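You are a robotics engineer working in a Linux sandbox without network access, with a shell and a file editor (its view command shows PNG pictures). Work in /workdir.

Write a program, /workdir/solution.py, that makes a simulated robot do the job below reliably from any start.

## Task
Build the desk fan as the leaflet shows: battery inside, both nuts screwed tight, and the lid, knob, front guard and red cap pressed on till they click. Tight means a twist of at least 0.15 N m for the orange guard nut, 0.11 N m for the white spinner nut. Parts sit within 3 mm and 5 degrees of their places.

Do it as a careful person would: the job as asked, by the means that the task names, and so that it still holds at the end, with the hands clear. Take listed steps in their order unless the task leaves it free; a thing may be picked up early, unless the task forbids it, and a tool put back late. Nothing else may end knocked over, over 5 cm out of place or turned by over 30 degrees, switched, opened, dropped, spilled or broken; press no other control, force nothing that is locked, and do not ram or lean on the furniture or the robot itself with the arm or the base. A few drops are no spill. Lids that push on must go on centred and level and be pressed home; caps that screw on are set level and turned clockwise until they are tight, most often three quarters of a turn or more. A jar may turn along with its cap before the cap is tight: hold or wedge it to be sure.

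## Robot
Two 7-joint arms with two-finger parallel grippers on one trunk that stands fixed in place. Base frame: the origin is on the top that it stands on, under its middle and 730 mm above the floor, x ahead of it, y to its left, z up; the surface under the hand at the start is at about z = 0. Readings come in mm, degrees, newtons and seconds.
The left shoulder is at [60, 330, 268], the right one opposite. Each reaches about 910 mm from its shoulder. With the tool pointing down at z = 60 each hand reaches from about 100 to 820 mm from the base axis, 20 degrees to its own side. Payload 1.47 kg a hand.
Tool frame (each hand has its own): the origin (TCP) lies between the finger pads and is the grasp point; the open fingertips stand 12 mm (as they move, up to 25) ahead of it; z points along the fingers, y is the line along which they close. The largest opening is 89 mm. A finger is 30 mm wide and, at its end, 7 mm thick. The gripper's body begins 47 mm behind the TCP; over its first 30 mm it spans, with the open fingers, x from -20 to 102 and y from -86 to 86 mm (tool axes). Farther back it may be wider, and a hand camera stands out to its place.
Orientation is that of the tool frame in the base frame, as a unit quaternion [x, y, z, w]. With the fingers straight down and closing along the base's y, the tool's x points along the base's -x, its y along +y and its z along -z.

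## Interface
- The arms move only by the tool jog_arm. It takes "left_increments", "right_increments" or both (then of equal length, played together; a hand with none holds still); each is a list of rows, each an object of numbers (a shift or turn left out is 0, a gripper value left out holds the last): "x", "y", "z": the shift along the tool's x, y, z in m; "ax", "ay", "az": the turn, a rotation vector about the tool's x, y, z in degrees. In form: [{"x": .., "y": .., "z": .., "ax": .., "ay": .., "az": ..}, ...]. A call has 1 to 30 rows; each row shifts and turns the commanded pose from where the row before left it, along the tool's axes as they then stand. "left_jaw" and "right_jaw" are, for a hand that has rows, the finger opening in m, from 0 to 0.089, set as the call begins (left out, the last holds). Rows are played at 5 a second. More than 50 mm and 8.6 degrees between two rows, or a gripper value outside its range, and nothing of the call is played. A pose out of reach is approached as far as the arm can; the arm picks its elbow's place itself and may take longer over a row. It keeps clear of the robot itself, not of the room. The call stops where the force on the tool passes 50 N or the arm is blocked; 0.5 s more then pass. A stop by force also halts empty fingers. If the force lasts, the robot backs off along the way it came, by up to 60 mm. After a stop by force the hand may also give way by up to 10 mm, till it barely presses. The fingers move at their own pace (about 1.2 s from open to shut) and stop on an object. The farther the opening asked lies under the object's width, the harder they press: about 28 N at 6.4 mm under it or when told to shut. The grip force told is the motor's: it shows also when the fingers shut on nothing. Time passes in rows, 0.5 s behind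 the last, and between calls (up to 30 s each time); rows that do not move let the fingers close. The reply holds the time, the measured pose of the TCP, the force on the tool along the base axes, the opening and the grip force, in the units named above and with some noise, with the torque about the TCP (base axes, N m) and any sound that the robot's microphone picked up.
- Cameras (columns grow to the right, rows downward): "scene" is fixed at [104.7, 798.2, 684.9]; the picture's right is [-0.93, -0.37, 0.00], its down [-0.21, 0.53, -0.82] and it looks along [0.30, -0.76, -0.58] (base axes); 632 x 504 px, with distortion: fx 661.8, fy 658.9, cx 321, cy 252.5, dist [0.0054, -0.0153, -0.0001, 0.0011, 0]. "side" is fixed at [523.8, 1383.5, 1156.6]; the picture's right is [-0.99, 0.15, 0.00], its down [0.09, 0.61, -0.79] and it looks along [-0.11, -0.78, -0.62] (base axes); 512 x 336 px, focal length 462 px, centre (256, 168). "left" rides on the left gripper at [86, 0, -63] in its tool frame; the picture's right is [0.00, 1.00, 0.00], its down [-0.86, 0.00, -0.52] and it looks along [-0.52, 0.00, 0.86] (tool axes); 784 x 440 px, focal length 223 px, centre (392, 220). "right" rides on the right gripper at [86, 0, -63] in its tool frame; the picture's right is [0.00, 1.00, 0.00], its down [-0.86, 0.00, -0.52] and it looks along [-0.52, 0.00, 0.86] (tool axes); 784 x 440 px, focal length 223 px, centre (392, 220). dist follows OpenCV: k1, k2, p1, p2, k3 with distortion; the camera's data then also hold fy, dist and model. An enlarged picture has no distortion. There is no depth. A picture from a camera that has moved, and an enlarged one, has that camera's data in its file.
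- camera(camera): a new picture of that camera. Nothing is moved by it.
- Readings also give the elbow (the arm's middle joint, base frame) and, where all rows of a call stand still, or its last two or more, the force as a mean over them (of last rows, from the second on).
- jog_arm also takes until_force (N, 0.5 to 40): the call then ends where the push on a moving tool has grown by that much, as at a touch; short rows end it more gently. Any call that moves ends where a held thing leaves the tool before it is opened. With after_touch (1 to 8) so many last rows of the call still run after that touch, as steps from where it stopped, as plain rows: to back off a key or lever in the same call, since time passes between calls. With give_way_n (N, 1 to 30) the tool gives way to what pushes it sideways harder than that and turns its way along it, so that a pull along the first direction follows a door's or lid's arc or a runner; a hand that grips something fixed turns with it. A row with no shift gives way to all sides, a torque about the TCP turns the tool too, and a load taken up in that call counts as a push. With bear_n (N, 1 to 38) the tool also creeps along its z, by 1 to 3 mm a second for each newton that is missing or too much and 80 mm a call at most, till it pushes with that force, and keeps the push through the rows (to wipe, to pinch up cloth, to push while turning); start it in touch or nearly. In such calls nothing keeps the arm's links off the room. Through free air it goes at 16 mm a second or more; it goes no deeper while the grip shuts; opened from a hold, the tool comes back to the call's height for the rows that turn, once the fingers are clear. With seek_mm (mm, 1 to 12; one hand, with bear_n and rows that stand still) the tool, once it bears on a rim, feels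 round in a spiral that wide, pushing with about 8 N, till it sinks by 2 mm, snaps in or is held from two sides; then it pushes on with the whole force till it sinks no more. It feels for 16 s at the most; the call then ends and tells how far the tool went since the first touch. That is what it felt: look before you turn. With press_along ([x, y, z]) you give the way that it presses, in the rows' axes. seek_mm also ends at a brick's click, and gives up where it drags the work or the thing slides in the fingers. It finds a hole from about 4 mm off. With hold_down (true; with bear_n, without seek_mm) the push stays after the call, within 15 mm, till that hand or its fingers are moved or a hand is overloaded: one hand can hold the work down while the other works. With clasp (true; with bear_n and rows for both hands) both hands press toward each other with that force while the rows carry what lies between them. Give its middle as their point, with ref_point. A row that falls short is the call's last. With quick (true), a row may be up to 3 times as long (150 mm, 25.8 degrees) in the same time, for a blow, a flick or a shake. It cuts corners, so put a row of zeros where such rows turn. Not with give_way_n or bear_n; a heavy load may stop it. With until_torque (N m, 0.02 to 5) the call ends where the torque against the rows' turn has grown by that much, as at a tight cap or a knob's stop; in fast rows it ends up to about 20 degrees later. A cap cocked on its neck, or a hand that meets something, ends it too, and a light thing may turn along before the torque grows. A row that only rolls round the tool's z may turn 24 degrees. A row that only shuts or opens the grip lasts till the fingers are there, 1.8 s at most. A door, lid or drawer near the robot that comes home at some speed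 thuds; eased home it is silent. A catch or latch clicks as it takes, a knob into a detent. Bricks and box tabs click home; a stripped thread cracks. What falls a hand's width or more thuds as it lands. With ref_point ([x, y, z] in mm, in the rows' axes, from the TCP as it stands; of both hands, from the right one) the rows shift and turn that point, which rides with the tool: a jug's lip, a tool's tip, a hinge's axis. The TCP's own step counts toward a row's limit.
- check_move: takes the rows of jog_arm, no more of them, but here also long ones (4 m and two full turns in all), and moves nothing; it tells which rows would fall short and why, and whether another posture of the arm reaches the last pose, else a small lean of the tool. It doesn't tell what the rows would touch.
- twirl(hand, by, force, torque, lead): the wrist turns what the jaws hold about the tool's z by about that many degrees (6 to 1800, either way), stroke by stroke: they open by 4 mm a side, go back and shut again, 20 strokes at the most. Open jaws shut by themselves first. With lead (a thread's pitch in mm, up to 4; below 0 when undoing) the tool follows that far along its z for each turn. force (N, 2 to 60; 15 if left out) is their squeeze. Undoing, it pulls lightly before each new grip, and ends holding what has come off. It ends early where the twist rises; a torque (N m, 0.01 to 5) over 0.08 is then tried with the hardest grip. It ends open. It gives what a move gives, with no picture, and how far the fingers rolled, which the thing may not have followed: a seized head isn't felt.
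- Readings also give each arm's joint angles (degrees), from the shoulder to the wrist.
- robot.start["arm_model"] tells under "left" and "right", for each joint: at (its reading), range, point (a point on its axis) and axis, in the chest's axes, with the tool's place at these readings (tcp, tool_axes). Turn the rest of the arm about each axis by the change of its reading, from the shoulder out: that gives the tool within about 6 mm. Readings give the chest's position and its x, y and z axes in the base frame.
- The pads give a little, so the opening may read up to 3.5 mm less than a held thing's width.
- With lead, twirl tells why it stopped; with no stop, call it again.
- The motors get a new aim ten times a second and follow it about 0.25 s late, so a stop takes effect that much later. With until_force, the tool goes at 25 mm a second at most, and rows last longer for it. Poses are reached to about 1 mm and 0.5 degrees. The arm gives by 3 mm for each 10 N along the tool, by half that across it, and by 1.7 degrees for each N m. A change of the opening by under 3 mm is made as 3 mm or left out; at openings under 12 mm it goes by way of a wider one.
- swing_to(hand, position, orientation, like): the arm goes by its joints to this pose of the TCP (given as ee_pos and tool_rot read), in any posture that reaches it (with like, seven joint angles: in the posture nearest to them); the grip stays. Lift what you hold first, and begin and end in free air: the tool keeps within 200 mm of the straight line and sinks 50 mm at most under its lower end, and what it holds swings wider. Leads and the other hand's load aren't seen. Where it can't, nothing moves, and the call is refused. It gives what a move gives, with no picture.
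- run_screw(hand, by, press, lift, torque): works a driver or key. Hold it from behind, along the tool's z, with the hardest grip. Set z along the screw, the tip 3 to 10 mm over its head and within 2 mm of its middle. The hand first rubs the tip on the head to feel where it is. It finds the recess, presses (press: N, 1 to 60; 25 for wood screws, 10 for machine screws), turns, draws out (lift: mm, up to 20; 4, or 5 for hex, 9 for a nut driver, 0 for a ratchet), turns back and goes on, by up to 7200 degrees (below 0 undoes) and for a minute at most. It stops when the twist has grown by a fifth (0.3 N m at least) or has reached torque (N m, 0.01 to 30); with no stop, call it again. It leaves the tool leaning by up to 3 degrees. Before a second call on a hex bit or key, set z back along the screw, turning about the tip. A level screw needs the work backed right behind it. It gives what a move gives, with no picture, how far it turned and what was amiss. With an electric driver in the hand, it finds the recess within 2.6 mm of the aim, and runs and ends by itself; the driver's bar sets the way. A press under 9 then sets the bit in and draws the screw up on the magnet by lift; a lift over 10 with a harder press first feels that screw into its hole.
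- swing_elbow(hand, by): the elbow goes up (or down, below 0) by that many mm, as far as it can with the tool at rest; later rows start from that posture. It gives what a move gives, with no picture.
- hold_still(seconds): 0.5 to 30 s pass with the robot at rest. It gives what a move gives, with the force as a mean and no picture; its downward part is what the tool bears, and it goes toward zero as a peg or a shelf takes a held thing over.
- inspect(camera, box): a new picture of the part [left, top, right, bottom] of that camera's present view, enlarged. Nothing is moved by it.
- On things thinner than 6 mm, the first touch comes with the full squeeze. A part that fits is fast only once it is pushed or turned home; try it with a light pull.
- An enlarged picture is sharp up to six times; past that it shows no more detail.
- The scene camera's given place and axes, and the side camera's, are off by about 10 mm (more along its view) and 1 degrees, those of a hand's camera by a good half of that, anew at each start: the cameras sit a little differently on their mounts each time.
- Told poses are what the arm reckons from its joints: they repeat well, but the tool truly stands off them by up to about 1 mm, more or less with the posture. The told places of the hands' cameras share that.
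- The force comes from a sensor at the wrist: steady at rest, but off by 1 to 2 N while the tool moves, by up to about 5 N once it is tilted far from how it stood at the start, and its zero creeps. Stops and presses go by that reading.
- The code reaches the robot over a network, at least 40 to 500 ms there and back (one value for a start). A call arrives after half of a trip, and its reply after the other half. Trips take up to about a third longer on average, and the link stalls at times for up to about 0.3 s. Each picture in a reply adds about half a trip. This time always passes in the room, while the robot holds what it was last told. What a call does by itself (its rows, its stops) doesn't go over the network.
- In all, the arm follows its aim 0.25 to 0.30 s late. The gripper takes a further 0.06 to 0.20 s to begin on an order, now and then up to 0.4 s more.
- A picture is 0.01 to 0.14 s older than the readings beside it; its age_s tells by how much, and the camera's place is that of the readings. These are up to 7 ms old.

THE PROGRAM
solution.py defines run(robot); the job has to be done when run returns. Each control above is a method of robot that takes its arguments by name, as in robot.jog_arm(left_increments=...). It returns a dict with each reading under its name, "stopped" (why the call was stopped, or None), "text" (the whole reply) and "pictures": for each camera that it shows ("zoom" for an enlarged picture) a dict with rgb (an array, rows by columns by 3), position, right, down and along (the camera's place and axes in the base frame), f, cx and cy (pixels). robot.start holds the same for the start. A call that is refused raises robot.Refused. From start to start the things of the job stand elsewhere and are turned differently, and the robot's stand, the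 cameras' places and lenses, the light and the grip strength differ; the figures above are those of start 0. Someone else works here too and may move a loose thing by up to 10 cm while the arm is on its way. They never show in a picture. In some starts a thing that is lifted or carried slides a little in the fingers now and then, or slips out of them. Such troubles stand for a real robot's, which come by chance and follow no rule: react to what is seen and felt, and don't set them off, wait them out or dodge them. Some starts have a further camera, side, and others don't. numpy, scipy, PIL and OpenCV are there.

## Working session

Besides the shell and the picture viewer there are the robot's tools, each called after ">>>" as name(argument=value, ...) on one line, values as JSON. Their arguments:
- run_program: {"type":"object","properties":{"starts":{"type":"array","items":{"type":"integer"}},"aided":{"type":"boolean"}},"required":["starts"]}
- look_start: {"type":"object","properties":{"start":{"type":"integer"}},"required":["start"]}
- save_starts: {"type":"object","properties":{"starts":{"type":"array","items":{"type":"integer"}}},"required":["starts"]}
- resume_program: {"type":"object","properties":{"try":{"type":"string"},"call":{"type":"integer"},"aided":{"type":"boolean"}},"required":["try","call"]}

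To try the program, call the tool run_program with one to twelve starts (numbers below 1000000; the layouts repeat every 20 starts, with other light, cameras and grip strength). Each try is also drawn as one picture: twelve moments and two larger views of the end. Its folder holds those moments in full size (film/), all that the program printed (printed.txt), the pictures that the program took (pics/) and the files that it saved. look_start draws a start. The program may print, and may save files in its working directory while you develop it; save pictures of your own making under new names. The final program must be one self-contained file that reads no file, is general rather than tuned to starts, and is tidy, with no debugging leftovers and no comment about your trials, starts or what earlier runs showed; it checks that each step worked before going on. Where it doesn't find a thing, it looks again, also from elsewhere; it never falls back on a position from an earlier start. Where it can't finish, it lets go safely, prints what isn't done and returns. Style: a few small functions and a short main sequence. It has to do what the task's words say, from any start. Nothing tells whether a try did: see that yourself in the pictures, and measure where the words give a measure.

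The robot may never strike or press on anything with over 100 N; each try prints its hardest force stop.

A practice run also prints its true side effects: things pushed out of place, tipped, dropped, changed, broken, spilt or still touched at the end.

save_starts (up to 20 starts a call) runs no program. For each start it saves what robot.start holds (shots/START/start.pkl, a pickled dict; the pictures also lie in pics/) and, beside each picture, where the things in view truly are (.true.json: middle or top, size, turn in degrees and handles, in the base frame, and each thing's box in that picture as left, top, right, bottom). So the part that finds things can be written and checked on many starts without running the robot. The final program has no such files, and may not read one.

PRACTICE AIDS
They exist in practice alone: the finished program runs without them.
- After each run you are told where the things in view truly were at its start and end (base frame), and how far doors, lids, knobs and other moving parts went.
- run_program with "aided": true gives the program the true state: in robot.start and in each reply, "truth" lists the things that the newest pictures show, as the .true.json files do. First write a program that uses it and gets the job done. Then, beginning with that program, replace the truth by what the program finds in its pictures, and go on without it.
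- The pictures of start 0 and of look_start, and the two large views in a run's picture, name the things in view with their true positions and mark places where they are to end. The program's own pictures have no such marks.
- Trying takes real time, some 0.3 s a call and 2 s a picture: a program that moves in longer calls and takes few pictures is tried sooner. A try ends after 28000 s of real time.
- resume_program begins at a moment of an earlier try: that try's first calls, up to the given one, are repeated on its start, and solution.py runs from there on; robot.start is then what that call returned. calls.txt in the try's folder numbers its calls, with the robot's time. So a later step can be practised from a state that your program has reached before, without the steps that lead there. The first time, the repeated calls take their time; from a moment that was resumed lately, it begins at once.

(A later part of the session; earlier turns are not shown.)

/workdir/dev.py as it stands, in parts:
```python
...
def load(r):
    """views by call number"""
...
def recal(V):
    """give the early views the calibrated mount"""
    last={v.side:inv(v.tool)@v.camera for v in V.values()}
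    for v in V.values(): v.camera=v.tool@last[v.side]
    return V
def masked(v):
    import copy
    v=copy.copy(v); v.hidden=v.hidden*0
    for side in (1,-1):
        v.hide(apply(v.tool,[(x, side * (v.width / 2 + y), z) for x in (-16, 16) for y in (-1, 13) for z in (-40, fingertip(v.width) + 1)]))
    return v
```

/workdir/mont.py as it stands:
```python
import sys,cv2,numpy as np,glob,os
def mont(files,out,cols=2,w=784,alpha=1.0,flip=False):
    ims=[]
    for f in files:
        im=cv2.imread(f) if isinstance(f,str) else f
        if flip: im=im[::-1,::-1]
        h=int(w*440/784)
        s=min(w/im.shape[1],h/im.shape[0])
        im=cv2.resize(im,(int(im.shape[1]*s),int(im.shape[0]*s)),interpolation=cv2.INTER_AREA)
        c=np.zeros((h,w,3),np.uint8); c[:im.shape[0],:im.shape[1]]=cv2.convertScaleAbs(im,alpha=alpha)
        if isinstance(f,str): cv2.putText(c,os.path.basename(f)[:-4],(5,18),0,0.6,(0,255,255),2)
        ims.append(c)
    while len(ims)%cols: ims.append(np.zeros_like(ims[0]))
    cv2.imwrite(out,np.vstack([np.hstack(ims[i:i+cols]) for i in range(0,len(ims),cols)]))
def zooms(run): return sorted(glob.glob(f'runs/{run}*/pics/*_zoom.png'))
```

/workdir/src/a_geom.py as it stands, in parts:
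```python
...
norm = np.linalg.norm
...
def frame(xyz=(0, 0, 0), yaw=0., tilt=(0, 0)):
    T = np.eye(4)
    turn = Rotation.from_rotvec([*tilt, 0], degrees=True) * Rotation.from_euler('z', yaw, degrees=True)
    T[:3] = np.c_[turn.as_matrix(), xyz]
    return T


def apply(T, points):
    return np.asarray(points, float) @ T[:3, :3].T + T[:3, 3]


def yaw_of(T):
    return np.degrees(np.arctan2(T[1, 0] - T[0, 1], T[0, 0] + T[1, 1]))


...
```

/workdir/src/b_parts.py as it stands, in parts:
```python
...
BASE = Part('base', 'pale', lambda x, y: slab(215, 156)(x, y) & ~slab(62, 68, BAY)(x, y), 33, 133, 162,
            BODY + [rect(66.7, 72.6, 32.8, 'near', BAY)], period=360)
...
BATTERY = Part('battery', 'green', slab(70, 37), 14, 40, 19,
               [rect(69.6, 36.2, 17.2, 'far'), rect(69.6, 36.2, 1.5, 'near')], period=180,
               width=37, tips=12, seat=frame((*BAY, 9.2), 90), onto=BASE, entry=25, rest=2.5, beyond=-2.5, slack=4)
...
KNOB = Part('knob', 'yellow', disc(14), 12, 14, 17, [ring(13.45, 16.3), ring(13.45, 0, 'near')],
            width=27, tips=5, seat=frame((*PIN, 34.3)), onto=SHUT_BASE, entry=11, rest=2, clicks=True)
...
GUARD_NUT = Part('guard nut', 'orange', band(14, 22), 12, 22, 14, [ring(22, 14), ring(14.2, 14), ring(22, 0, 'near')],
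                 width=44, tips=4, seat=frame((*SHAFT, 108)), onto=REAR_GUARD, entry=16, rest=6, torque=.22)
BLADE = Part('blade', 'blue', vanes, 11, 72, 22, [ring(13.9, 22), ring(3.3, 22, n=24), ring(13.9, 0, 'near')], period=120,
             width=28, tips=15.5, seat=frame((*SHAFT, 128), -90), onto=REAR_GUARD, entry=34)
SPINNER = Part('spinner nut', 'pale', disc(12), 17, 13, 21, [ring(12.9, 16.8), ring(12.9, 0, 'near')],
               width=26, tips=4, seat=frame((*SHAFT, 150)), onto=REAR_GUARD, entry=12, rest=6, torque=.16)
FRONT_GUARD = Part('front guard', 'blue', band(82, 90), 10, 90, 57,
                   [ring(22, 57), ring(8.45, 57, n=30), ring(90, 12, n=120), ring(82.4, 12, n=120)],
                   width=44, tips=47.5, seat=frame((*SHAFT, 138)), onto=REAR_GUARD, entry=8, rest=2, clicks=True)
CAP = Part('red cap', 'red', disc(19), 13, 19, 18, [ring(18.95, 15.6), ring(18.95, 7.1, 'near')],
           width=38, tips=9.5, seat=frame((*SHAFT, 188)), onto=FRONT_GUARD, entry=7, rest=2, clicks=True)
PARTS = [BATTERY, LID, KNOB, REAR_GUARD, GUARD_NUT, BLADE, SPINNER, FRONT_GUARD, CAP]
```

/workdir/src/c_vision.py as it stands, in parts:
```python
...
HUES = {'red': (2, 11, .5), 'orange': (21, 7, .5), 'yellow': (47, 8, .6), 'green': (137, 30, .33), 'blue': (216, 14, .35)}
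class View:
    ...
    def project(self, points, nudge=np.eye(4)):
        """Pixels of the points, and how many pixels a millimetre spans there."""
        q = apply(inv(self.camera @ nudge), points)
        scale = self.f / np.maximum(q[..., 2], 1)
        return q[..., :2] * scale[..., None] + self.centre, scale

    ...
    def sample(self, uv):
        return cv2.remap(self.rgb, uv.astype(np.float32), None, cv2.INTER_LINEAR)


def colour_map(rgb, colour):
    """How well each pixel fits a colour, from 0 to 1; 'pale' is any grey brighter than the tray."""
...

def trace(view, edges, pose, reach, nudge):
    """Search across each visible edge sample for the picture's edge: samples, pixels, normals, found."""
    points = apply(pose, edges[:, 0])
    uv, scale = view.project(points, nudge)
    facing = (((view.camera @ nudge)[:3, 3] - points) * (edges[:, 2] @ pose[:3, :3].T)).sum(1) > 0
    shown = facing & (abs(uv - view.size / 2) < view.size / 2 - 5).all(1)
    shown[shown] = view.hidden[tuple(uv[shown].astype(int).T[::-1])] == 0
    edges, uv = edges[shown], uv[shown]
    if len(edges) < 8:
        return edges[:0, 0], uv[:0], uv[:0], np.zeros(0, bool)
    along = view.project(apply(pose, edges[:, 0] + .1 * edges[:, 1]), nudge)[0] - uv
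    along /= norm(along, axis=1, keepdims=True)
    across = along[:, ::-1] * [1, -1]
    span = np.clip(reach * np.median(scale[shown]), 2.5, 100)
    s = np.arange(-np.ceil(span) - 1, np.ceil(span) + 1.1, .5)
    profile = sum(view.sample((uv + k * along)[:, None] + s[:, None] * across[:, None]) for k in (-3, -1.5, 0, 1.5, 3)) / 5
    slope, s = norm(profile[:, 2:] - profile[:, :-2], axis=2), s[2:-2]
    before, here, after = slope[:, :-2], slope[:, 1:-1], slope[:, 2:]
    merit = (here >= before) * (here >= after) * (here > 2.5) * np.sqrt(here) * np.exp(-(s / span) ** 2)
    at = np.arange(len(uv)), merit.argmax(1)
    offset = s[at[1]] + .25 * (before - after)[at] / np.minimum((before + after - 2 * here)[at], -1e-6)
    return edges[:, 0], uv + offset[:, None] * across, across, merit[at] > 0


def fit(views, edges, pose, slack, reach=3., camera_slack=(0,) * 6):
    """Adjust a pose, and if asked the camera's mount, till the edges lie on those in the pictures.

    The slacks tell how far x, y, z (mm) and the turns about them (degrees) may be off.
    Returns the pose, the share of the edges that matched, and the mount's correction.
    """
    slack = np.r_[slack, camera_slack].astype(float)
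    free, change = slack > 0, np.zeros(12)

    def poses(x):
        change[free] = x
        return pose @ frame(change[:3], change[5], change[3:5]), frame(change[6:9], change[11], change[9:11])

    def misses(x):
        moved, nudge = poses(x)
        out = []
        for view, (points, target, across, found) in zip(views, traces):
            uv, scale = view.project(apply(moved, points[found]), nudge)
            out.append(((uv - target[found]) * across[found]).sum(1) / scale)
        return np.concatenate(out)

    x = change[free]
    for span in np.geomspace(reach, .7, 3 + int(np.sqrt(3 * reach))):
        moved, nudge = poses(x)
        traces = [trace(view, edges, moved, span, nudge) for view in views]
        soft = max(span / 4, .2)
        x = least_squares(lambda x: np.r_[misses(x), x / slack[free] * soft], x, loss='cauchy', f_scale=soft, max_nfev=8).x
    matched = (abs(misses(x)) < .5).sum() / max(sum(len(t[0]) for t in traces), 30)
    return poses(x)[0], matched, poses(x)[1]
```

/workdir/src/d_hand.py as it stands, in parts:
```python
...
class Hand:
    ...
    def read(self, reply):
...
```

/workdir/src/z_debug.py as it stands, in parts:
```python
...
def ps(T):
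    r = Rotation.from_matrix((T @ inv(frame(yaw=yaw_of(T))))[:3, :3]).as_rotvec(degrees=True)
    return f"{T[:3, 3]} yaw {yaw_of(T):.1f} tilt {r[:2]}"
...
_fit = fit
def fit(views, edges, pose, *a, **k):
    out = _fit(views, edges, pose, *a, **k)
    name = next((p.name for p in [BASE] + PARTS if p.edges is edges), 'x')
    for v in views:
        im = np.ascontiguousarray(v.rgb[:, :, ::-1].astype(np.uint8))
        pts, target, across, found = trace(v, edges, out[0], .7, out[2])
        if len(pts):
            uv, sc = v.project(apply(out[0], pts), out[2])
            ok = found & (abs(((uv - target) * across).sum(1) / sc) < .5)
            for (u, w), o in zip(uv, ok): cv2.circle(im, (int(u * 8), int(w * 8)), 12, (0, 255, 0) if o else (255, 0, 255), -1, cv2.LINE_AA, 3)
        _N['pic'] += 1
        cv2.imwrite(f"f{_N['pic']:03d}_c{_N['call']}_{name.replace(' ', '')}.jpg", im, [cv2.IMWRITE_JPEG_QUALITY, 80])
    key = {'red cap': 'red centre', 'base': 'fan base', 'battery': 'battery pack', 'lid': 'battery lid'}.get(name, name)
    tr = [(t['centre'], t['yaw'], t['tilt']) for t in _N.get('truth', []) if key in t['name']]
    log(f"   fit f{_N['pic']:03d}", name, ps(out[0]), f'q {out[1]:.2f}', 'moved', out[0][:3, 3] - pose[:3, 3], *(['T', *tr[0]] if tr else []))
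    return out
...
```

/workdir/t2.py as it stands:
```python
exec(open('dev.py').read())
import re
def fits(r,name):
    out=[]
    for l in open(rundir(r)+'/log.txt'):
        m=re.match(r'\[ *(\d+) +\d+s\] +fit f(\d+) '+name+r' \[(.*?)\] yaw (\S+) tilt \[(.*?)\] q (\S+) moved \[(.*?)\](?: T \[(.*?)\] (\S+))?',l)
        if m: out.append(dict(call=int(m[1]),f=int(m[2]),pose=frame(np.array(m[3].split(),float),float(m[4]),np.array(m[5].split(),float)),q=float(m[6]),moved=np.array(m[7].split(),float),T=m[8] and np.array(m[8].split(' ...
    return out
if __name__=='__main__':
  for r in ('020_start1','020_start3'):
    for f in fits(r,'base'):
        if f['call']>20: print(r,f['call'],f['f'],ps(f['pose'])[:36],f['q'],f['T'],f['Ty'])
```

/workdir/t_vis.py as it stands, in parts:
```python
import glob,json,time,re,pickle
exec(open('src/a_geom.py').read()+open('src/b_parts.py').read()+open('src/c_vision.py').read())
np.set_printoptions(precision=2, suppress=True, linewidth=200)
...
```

View /tmp/m.png

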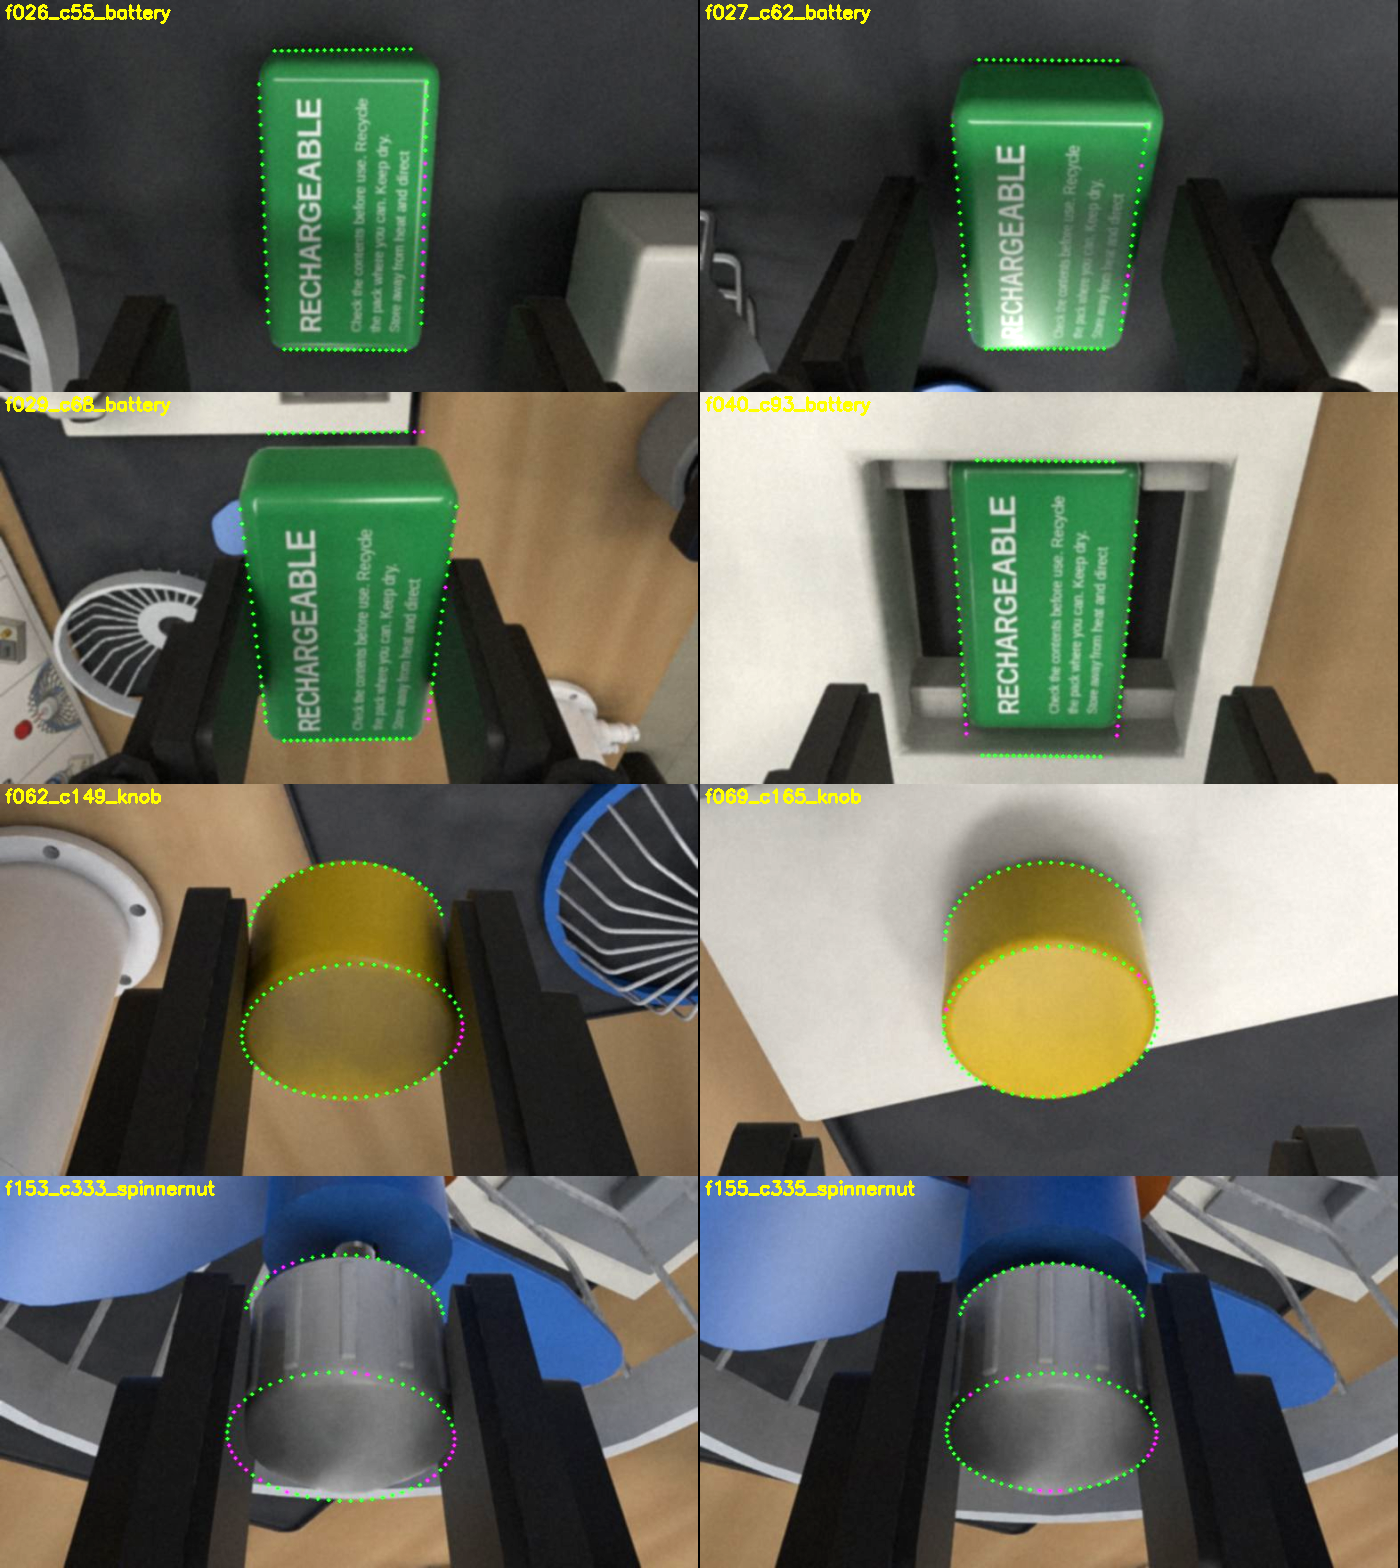

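```bash
cd /workdir && cp -r src src_v2 && python3 - <<'EOF'
import re
p='src/c_vision.py'; s=open(p).read()
old=s[s.index('def trace('):]
new='''def trace(view, part, pose, reach, nudge):
    """Search across each visible edge sample for the picture's edge: samples, pixels, normals, found."""
    points = apply(pose, part.edges[:, 0])
    uv, scale = view.project(points, nudge)
    facing = (((view.camera @ nudge)[:3, 3] - points) * (part.edges[:, 2] @ pose[:3, :3].T)).sum(1) > 0
    shown = facing & (abs(uv - view.size / 2) < view.size / 2 - 5).all(1)
    shown[shown] = view.hidden[tuple(uv[shown].astype(int).T[::-1])] == 0
    edges, uv = part.edges[shown], uv[shown]
    if len(edges) < 8:
        return edges[:0, 0], uv[:0], uv[:0], np.zeros(0, bool)
    along = view.project(apply(pose, edges[:, 0] + .1 * edges[:, 1]), nudge)[0] - uv
    along /= norm(along, axis=1, keepdims=True)
    across = along[:, ::-1] * [1, -1]
    span = np.clip(reach * np.median(scale[shown]), 2.5, 100)
    s = np.arange(-np.ceil(span) - 4, np.ceil(span) + 4.1, .5)
    profile = sum(view.sample((uv + k * along)[:, None] + s[:, None] * across[:, None]) for k in (-3, -1.5, 0, 1.5, 3)) / 5
    slope, s = norm(profile[:, 8:-6] - profile[:, 6:-8], axis=2), s[8:-8]
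    before, here, after = slope[:, :-2], slope[:, 1:-1], slope[:, 2:]
    merit = (here >= before) * (here >= after) * (here > 2.5) * np.sqrt(here) * np.exp(-(s / span) ** 2)
    if part.colour in HUES:
        own = colour_map(profile, part.colour)
        merit *= .3 * np.maximum(own[:, 16:], own[:, :-16]) + abs(own[:, 16:] - own[:, :-16])
    at = np.arange(len(uv)), merit.argmax(1)
    offset = s[at[1]] + .25 * (before - after)[at] / np.minimum((before + after - 2 * here)[at], -1e-6)
    return edges[:, 0], uv + offset[:, None] * across, across, merit[at] > 0


'''
rest=old[old.index('def fit('):].replace('def fit(views, edges,','def fit(views, part,').replace('trace(view, edges,','trace(view, part,')
s=s.replace(old,new+rest); open(p,'w').write(s)
p='src/z_debug.py'; s=open(p).read()
s=s.replace("def fit(views, edges, pose, *a, **k):\n    out = _fit(views, edges, pose, *a, **k)\n    name = next((p.name for p in [BASE] + PARTS if p.edges is edges), 'x')","def fit(views, edges, pose, *a, **k):\n    out = _fit(views, edges, pose, *a, **k)\n    name = edges.name")
open(p,'w').write(s)
EOF
cat > t3.py <<'EOF'
exec(open('t2.py').read().split("if __name__")[0])
def overlay(v,part,pose):
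    im=np.ascontiguousarray(v.rgb[:,:,::-1].astype(np.uint8))
    pts,target,across,found=trace(v,part,pose,.7,np.eye(4))
    if len(pts):
        uv,sc=v.project(apply(pose,pts))
        ok=found&(abs(((uv-target)*across).sum(1)/sc)<.5)
        for (u,w),o in zip(uv,ok): cv2.circle(im,(int(u*8),int(w*8)),12,(0,255,0) if o else (255,0,255),-1,cv2.LINE_AA,3)
    return im
def tf(f,part,dz):
    return frame(f['T']-[0,0,dz],f['Ty'] if part.period else 0)
if __name__=='__main__':
  V=recal(load('020_start1'))
  for part,dz in ((BATTERY,9.8),(KNOB,8.7),(GUARD_NUT,7),(BLADE,11),(SPINNER,10),(FRONT_GUARD,28.5),(CAP,9)):
    seen=set()
    for f in fits('020_start1',part.name):
        if f['call'] in seen or f['call']<50 or f['T'] is None: continue
        seen.add(f['call']); v=masked(V[f['call']])
        g=frame(f['pose'][:3,3]-f['moved'],yaw_of(f['pose']))
        a,qa,_=fit([v],part,g,(6,6,6,0,0,part.period and 6),4)
        b,qb,_=fit([v],part,g,(6,6,6,8,8,part.period and 6),4)
        print(part.name,f['call'],'old',f['q'],'| level',ps(a)[:34],f'{qa:.2f}','| free',ps(b),f'{qb:.2f}','| T',f['T'])
EOF
python3 t3.py
```

```text
battery 55 old 0.88 | level [435.5   32.64   3.  ] yaw 0.2 til 0.85 | free [436.12  32.92   4.46] yaw 0.2 tilt [ 0.12 -2.99] 1.00 | T [437.  33.  14.]
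battery 62 old 0.95 | level [434.59  32.89   3.86] yaw 0.2 til 0.71 | free [434.5   32.73   3.7 ] yaw 0.3 tilt [-0.56  0.04] 0.74 | T [437.  33.  14.]
battery 65 old 0.95 | level [435.35  33.8   33.32] yaw 1.7 til 0.74 | free [435.31  33.44  33.17] yaw 1.8 tilt [-1.55 -0.32] 0.75 | T [437.  34.  43.]
battery 68 old 0.93 | level [268.75 -80.25 235.48] yaw -90.3 t 1.00 | free [268.79 -80.17 235.39] yaw -90.4 tilt [ 0.11 -0.13] 1.00 | T [269. -82. 246.]
battery 72 old 0.91 | level [269.54 -76.87  56.21] yaw -90.0 t 0.98 | free [269.41 -77.84  57.42] yaw -90.3 tilt [-1.33 -0.59] 0.94 | T [270. -80.  68.]
battery 78 old 0.97 | level [270.16 -79.42  36.78] yaw -90.3 t 0.88 | free [270.21 -79.57  36.96] yaw -90.3 tilt [-0.23 -0.25] 0.92 | T [270. -82.  48.]
battery 80 old 0.89 | level [268.2  -73.07  21.73] yaw -90.4 t 0.85 | free [268.77 -75.97  24.71] yaw -87.7 tilt [-3.43  3.95] 0.98 | T [268. -80.  35.]
battery 83 old 0.97 | level [270.68 -86.15  61.43] yaw -90.1 t 0.96 | free [269.89 -83.35  58.58] yaw -90.7 tilt [ 3.14 -0.17] 0.96 | T [270. -85.  68.]
battery 89 old 0.7 | level [269.08 -78.32  16.24] yaw -89.7 t 0.58 | free [269.08 -77.85  16.15] yaw -89.7 tilt [-0.45  0.11] 0.58 | T [269. -80.  26.]
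battery 93 old 0.95 | level [269.57 -80.84  14.29] yaw -89.6 t 0.75 | free [269.52 -80.75  14.29] yaw -89.6 tilt [-0.33  0.19] 0.75 | T [270. -80.  23.]
knob 140 old 1.0 | level [ 261.81 -343.15    3.83] yaw 0.1  1.00 | free [ 261.78 -343.13    3.83] yaw 0.1 tilt [0.14 0.21] 0.99 | T [ 262. -342.   13.]
knob 143 old 1.0 | level [ 261.79 -343.11    4.16] yaw 0.1  0.98 | free [ 261.7  -343.28    4.06] yaw 0.1 tilt [-0.42  0.43] 0.98 | T [ 262. -342.   13.]
knob 146 old 1.0 | level [ 261.87 -343.32   34.25] yaw 0.1  0.97 | free [ 261.8  -343.53   34.12] yaw 0.1 tilt [-0.56  0.34] 0.98 | T [ 262. -342.   43.]
knob 149 old 0.94 | level [ 271.58 -154.3   240.3 ] yaw 0.1  0.88 | free [ 271.7  -152.77  241.46] yaw 0.1 tilt [4.58 1.22] 1.00 | T [ 272. -153.  248.]
knob 153 old 0.91 | level [ 269.95 -153.12   70.16] yaw 0.1  0.83 | free [ 270.03 -152.89   70.33] yaw 0.1 tilt [ 0.15 -1.31] 0.80 | T [ 270. -154.   77.]
knob 161 old 0.92 | level [ 269.72 -153.62   40.89] yaw -0.4 0.88 | free [ 269.74 -152.86   41.39] yaw -0.4 tilt [ 1.29 -0.1 ] 0.91 | T [ 269. -154.   48.]
knob 165 old 0.97 | level [ 269.07 -155.08   39.16] yaw -0.4 0.83 | free [ 269.22 -153.57   40.29] yaw -0.4 tilt [ 5.84 -0.55] 0.78 | T [ 269. -154.   48.]
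knob 169 old 0.94 | level [ 269.15 -154.76   38.85] yaw -0.4 0.80 | free [ 269.13 -154.56   38.84] yaw -0.4 tilt [1.4  0.08] 0.80 | T [ 269. -154.   48.]
knob 173 old 0.95 | level [ 269.25 -155.17   39.19] yaw -0.4 0.83 | free [ 268.81 -154.2    39.82] yaw -0.4 tilt [4.92 3.19] 0.83 | T [ 269. -154.   48.]
knob 176 old 0.92 | level [ 269.22 -155.11   39.56] yaw -0.3 0.85 | free [ 269.2  -154.91   39.68] yaw -0.3 tilt [0.55 0.08] 0.86 | T [ 269. -154.   48.]
knob 179 old 0.95 | level [ 269.01 -153.12   70.03] yaw -0.4 0.78 | free [ 269.1  -150.96   71.6 ] yaw -0.4 tilt [ 4.2  -0.32] 0.82 | T [ 269. -153.   78.]
knob 182 old 0.9 | level [ 268.88 -153.5   240.32] yaw 0.1  0.95 | free [ 268.57 -154.33  239.9 ] yaw 0.1 tilt [-1.55  2.69] 0.96 | T [ 269. -155.  247.]
knob 186 old 0.93 | level [ 268.74 -152.6    69.83] yaw -0.4 0.82 | free [ 268.62 -153.3    69.47] yaw -0.4 tilt [-1.11  0.86] 0.78 | T [ 269. -154.   76.]
knob 190 old 0.99 | level [ 269.66 -151.19   43.14] yaw 0.1  0.71 | free [ 269.38 -153.1    42.12] yaw 0.1 tilt [-3.29  2.87] 0.89 | T [ 270. -153.   49.]
knob 194 old 1.0 | level [ 270.07 -154.71   39.38] yaw 0.0  0.82 | free [ 269.97 -153.93   39.92] yaw 0.0 tilt [2.82 0.59] 0.75 | T [ 270. -154.   48.]
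knob 207 old 0.99 | level [ 270.08 -154.52   37.94] yaw 0.0  0.86 | free [ 270.   -154.52   37.93] yaw 0.0 tilt [0.21 0.4 ] 0.85 | T [ 270. -154.   47.]
guard nut 242 old 1.0 | level [ 372.19 -236.17    4.16] yaw 0.1  1.00 | free [ 372.2  -236.34    4.29] yaw 0.1 tilt [-0.24 -0.01] 0.99 | T [ 372. -237.   11.]
guard nut 249 old 0.99 | level [ 372.22 -235.83    4.15] yaw 0.1  0.99 | free [ 372.23 -236.03    4.25] yaw 0.1 tilt [-0.25 -0.01] 0.99 | T [ 372. -237.   11.]
guard nut 252 old 1.0 | level [ 372.39 -240.83   34.02] yaw 0.1  1.00 | free [ 372.4  -241.12   34.18] yaw 0.1 tilt [-0.3  -0.01] 1.00 | T [ 372. -242.   41.]
guard nut 255 old 1.0 | level [ 398.96 -100.59  242.21] yaw 134. 1.00 | free [ 399.13 -100.42  242.34] yaw 134.8 tilt [ 0.14 -0.21] 1.00 | T [ 400. -100.  249.]
guard nut 259 old 1.0 | level [ 398.57 -102.37  147.95] yaw 135. 0.99 | free [ 398.92 -101.98  148.24] yaw 135.3 tilt [ 0.47 -0.33] 1.00 | T [ 400. -102.  155.]
guard nut 263 old 0.95 | level [ 398.35 -102.44  117.61] yaw 134. 0.93 | free [ 398.63 -102.17  117.81] yaw 134.7 tilt [ 0.25 -0.31] 0.93 | T [ 399. -102.  124.]
guard nut 267 old 0.95 | level [ 398.62 -102.17  117.71] yaw 134. 0.93 | free [ 398.79 -102.    117.89] yaw 134.7 tilt [ 0.24 -0.27] 0.92 | T [ 399. -102.  124.]
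guard nut 269 old 0.96 | level [ 398.92 -102.49  117.53] yaw 134. 0.92 | free [ 399.02 -102.33  117.71] yaw 134.7 tilt [ 0.32 -0.2 ] 0.92 | T [ 399. -102.  124.]
guard nut 276 old 0.95 | level [ 398.68 -102.49  117.32] yaw 134. 0.90 | free [ 398.77 -102.3   117.45] yaw 134.7 tilt [ 0.28 -0.15] 0.90 | T [ 399. -102.  124.]
guard nut 281 old 0.95 | level [ 398.84 -101.63  112.07] yaw 134. 0.86 | free [ 398.85 -101.68  112.13] yaw 134.7 tilt [-0.12  0.03] 0.88 | T [ 399. -103.  119.]
blade 286 old 0.85 | level [293.17  67.51   4.98] yaw -0.0 ti 0.85 | free [293.21  67.51   4.99] yaw -0.0 tilt [ 0.   -0.09] 0.85 | T [287.  58.  15.]
blade 289 old 0.83 | level [292.89  67.86   4.39] yaw 0.1 til 0.75 | free [292.96  67.84   4.42] yaw 0.1 tilt [-0.03 -0.12] 0.76 | T [287.  58.  15.]
blade 292 old 0.77 | level [292.88  67.55  33.68] yaw -0.1 ti 0.81 | free [293.03  67.53  33.74] yaw -0.0 tilt [-0.07 -0.24] 0.81 | T [287.  58.  44.]
blade 295 old 0.8 | level [ 399.07 -102.81  228.46] yaw -90. 0.82 | free [ 399.03 -102.58  228.32] yaw -90.2 tilt [0.23 0.18] 0.80 | T [390. -97. 239.]
blade 299 old 0.77 | level [ 398.97 -102.71  185.16] yaw -90. 0.80 | free [ 398.92 -102.91  185.26] yaw -90.5 tilt [-0.28  0.19] 0.79 | T [389. -98. 196.]
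blade 307 old 0.75 | level [ 399.03 -102.66  132.21] yaw -89. 0.55 | free [400.7  -94.07 126.39] yaw -90.2 tilt [ 6.76 -1.22] 0.53 | T [390. -98. 143.]
blade 311 old 0.88 | level [ 399.05 -102.83  132.77] yaw -89. 0.69 | free [399.36 -97.21 128.74] yaw -90.0 tilt [7.59 0.52] 0.65 | T [390. -98. 143.]
spinner nut 316 old 1.0 | level [ 446.83 -236.3     4.45] yaw 0.1  1.00 | free [ 446.85 -236.32    4.47] yaw 0.1 tilt [ 0.   -0.01] 1.00 | T [ 447. -237.   15.]
spinner nut 319 old 0.9 | level [ 447.01 -236.61    4.95] yaw 0.1  0.90 | free [ 446.47 -235.85    4.46] yaw 0.1 tilt [1.62 1.42] 0.94 | T [ 447. -237.   15.]
spinner nut 322 old 0.77 | level [ 449.9  -239.93   35.04] yaw 0.1  0.73 | free [ 450.35 -240.69   35.51] yaw 0.1 tilt [-1.27 -1.15] 0.81 | T [ 450. -240.   44.]
spinner nut 325 old 0.94 | level [ 399.15 -103.66  241.4 ] yaw 0.1  0.93 | free [ 398.64 -102.88  240.87] yaw 0.1 tilt [1.67 1.  ] 1.00 | T [ 399. -104.  251.]
spinner nut 329 old 0.92 | level [ 400.27 -103.84  186.61] yaw 0.1  0.92 | free [ 399.67 -103.04  186.04] yaw 0.1 tilt [1.43 1.77] 0.93 | T [ 400. -104.  196.]
spinner nut 333 old 0.76 | level [ 401.53 -105.18  169.32] yaw 0.1  0.88 | free [ 400.53 -103.46  168.17] yaw 0.1 tilt [3.76 1.13] 0.93 | T [ 400. -103.  177.]
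spinner nut 335 old 0.89 | level [ 401.53 -103.54  161.14] yaw -2.0 0.84 | free [ 401.15 -102.88  160.8 ] yaw -2.0 tilt [1.64 0.85] 0.95 | T [ 401. -104.  170.]
spinner nut 339 old 0.99 | level [ 401.37 -103.24  160.71] yaw -2.0 0.98 | free [ 401.19 -102.97  160.55] yaw -2.0 tilt [1.09 0.73] 0.98 | T [ 401. -104.  170.]
spinner nut 341 old 0.98 | level [ 400.82 -103.69  160.15] yaw -2.0 0.98 | free [ 400.78 -103.75  160.15] yaw -2.0 tilt [-0.35  0.27] 0.98 | T [ 401. -104.  170.]
spinner nut 348 old 1.0 | level [ 400.76 -103.64  160.61] yaw -2.0 0.99 | free [ 400.46 -103.92  160.38] yaw -2.0 tilt [-1.15  0.89] 0.98 | T [ 401. -104.  170.]
spinner nut 353 old 0.99 | level [ 400.92 -104.13  154.36] yaw -2.0 1.00 | free [ 400.97 -104.13  154.37] yaw -2.0 tilt [ 0.02 -0.26] 0.99 | T [ 401. -104.  164.]
front guard 357 old 0.93 | level [ 413.89 -383.55    4.06] yaw 0.1  0.59 | free [ 413.83 -383.54    4.26] yaw 0.1 tilt [-0.04 -0.31] 0.61 | T [ 414. -384.   33.]
front guard 364 old 0.75 | level [ 413.72 -383.6     4.23] yaw 0.1  0.51 | free [ 413.69 -383.6     4.25] yaw 0.1 tilt [-0.05 -0.26] 0.50 | T [ 414. -384.   33.]
front guard 367 old 0.73 | level [ 413.48 -383.12   33.73] yaw 0.1  0.53 | free [ 413.44 -383.15   33.76] yaw 0.1 tilt [-0.01 -0.26] 0.53 | T [ 414. -383.   62.]
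front guard 370 old 0.76 | level [ 400.17 -103.11  197.76] yaw 0.1  0.52 | free [ 400.13 -103.14  197.75] yaw 0.1 tilt [-0.03 -0.33] 0.52 | T [ 401. -104.  226.]
front guard 374 old 0.77 | level [ 400.69 -104.72  168.96] yaw 0.1  0.52 | free [ 400.65 -104.76  168.96] yaw 0.1 tilt [-0.02 -0.32] 0.52 | T [ 401. -105.  197.]
front guard 378 old 0.75 | level [ 401.22 -104.01  143.55] yaw 0.1  0.49 | free [ 401.19 -104.02  143.57] yaw 0.1 tilt [-0.03 -0.24] 0.50 | T [ 402. -104.  172.]
front guard 382 old 0.92 | level [ 401.27 -103.97  143.45] yaw 0.0  0.55 | free [ 401.19 -103.96  143.64] yaw 0.0 tilt [-0.04 -0.36] 0.58 | T [ 402. -104.  172.]
front guard 397 old 0.85 | level [ 401.41 -104.06  142.22] yaw 0.0  0.52 | free [ 401.31 -104.05  142.45] yaw 0.0 tilt [-0.07 -0.35] 0.53 | T [ 402. -104.  171.]
red cap 50 old 0.97 | level [ 261.91 -412.55    3.96] yaw 0.1  0.96 | free [ 261.89 -413.04    3.5 ] yaw 0.1 tilt [-0.23  0.19] 0.97 | T [ 262. -412.   13.]
red cap 401 old 1.0 | level [ 261.87 -411.69    3.69] yaw 0.1  0.98 | free [ 260.3  -411.33    4.01] yaw 0.1 tilt [ 3.56 14.3 ] 0.77 | T [ 263. -412.   13.]
red cap 404 old 1.0 | level [ 261.56 -411.3     3.6 ] yaw 0.1  0.85 | free [ 262.74 -411.35    3.82] yaw 0.1 tilt [ 0.31 -3.59] 0.81 | T [ 263. -412.   13.]
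red cap 407 old 0.98 | level [ 261.97 -411.8    33.16] yaw 0.1  0.71 | free [ 263.23 -410.99   32.72] yaw 0.1 tilt [ 2.81 -5.2 ] 0.71 | T [ 263. -412.   43.]
red cap 411 old 0.47 | level [ 400.69 -103.64  237.06] yaw 0.0  0.00 | free [ 400.69 -103.64  237.06] yaw 0.0 tilt [0. 0.] 0.00 | T [ 405. -149.  195.]
red cap 418 old 0.13 | level [369.09  -7.34  26.79] yaw 1.0 til 0.15 | free [369.17  -2.57  42.18] yaw 1.0 tilt [40.74  2.86] 0.20 | T [ 405. -149.  195.]
red cap 419 old 0.07 | level [382.64  79.95   2.82] yaw -0.4 ti 0.09 | free [382.19  80.79   4.97] yaw -0.4 tilt [-13.21  14.46] 0.13 | T [ 405. -149.  195.]
red cap 420 old 0.09 | level [354.24  72.26   3.01] yaw -0.1 ti 0.09 | free [364.31  35.7   39.81] yaw -0.1 tilt [-15.77 -23.32] 0.31 | T [ 405. -149.  195.]
red cap 423 old 0.28 | level [ 371.74 -186.24   10.97] yaw -0.7 0.26 | free [ 376.64 -184.86   32.83] yaw -0.7 tilt [-9.95 -7.64] 0.27 | T [ 405. -149.  195.]
red cap 424 old 0.15 | level [ 355.77 -195.94    4.44] yaw -0.3 0.20 | free [ 352.54 -194.89   16.4 ] yaw -0.3 tilt [-9.93 26.14] 0.24 | T [ 405. -149.  195.]
red cap 425 old 0.12 | level [ 381.99 -236.01    3.9 ] yaw -1.3 0.10 | free [ 387.91 -207.01   68.5 ] yaw -1.3 tilt [39.87 13.13] 0.24 | T [ 405. -149.  195.]
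red cap 430 old 0.21 | level [ 349.4  -376.8     1.19] yaw -0.3 0.18 | free [ 381.13 -262.84   99.97] yaw -0.3 tilt [  2.54 -15.24] 0.37 | T [ 405. -149.  195.]
red cap 431 old 0.16 | level [ 364.34 -335.87   -3.13] yaw -1.1 0.17 | free [ 367.83 -303.81   20.63] yaw -1.1 tilt [12.86  5.69] 0.22 | T [ 405. -149.  195.]
red cap 432 old 0.21 | level [ 389.21 -333.94   -1.65] yaw -3.9 0.16 | free [ 390.23 -320.22    9.74] yaw -3.9 tilt [ 1.29 -7.09] 0.17 | T [ 405. -149.  195.]
```

```bash
cd /workdir && cat > t4.py <<'EOF'
exec(open('t3.py').read().split("if __name__")[0])
exec(open('mont.py').read())
V=recal(load('020_start1'))
ims=[]
for part,c in ((BATTERY,55),(BATTERY,62),(BATTERY,68),(BATTERY,93),(CAP,404),(CAP,407),(BLADE,307),(FRONT_GUARD,370)):
    f=[f for f in fits('020_start1',part.name) if f['call']==c][0]
    v=masked(V[c]); g=frame(f['pose'][:3,3]-f['moved'],yaw_of(f['pose']))
    a,qa,_=fit([v],part,g,(6,6,6,0,0,part.period and 6),4)
    ims.append(overlay(v,part,a))
mont(ims,'/tmp/m.png',cols=2,w=700,alpha=1.4)
EOF
python3 t4.py
```

```text
Traceback (most recent call last):
  File "/workdir/t4.py", line 1, in <module>
    exec(open('t3.py').read().split("if __name__")[0])
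    ~~~~^^^^^^^^^^^^^^^^^^^^^^^^^^^^^^^^^^^^^^^^^^^^^^
  File "<string>", line 1
    exec(open('t2.py').read().split("
                                    ^
SyntaxError: unterminated string literal (detected at line 1)
```

View /tmp/m.png

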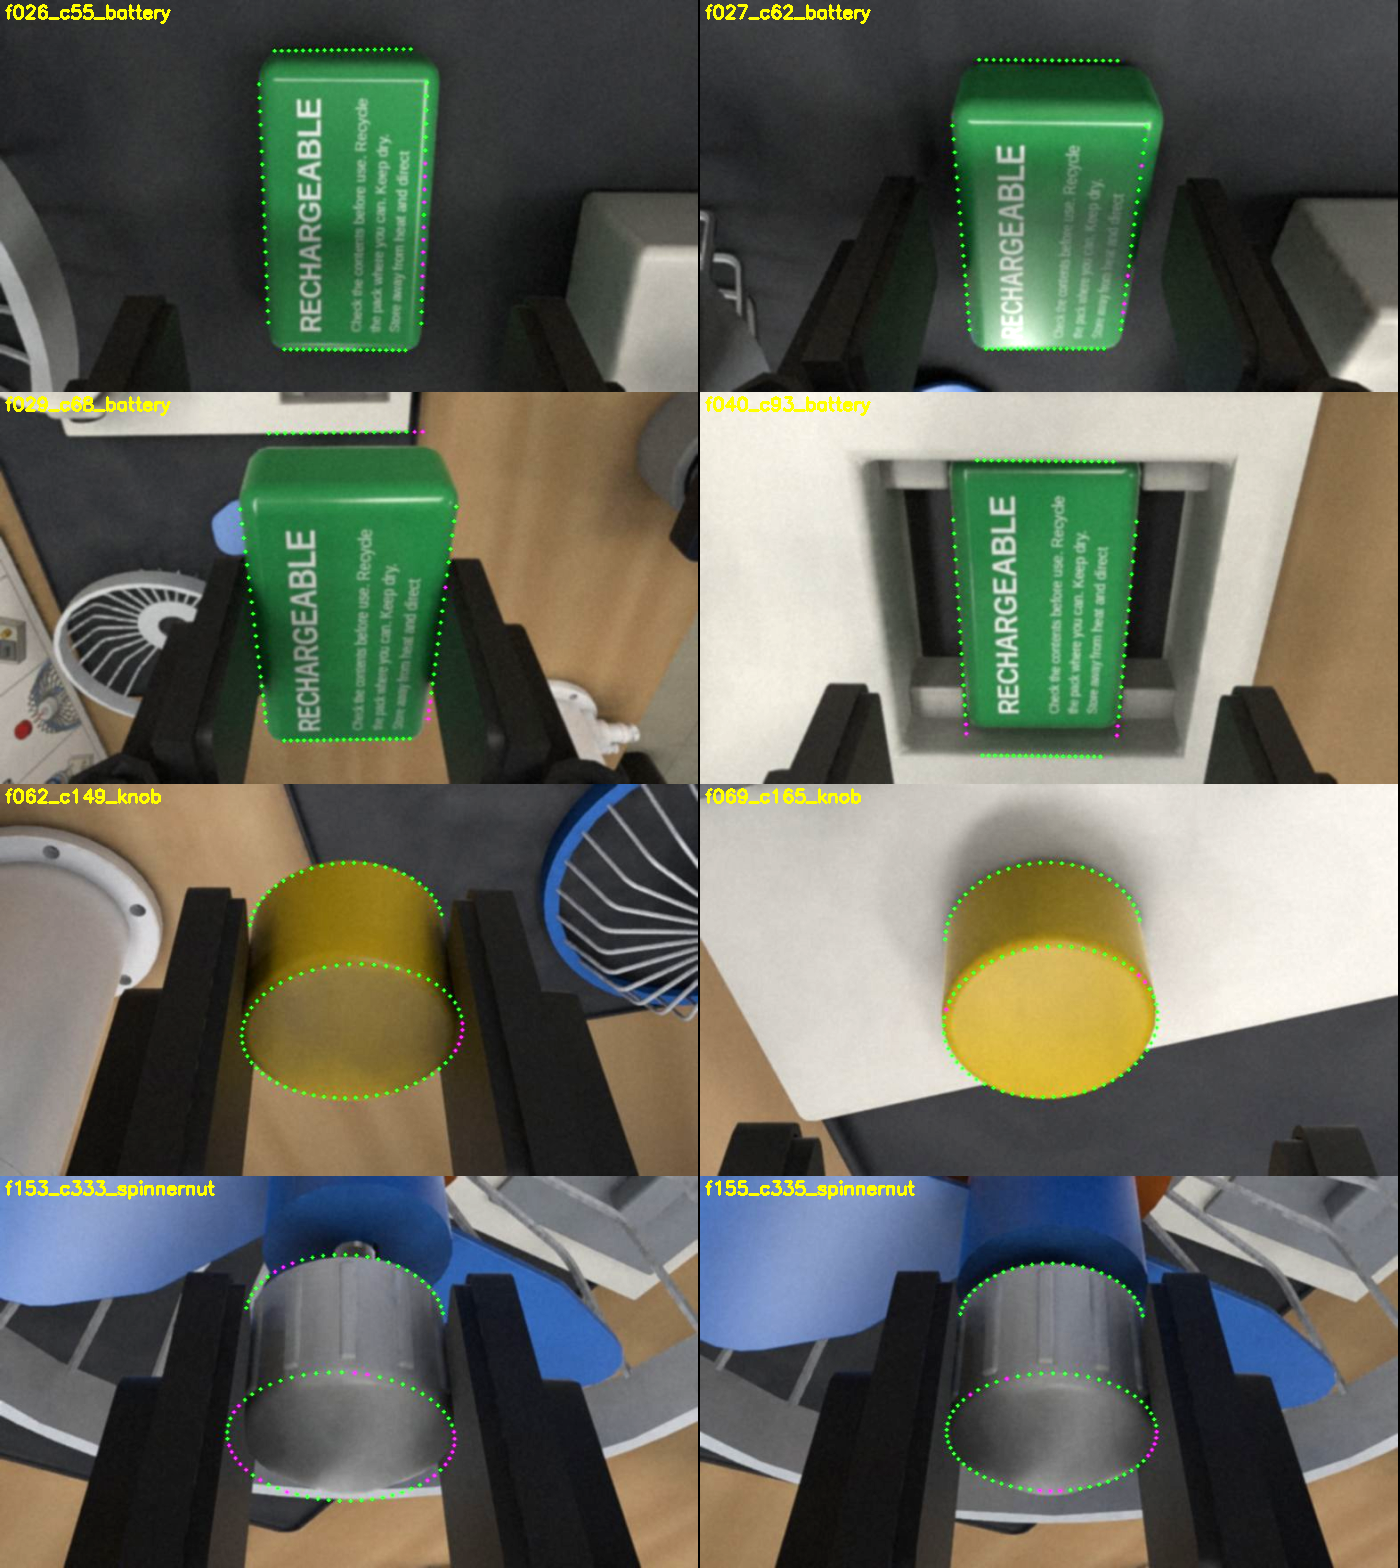

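```bash
cd /workdir && python3 - <<'EOF'
a=open('t2.py').read(); b=open('t3.py').read()
add=a[a.index('import re'):a.index('if __name__')]+b[b.index('def overlay'):b.index('def tf')]+"exec(open('/workdir/mont.py').read())\n"
open('dev.py','a').write(add)
s=open('t4.py').read().split('\n',2)[2]
open('t4.py','w').write("exec(open('dev.py').read())\n"+s)
EOF
python3 t4.py && python3 -c "
import cv2; im=cv2.imread('/tmp/m.png'); cv2.imwrite('/tmp/m.png',cv2.resize(im,None,fx=.75,fy=.75,interpolation=cv2.INTER_AREA))"
```

```text
(no output)
```

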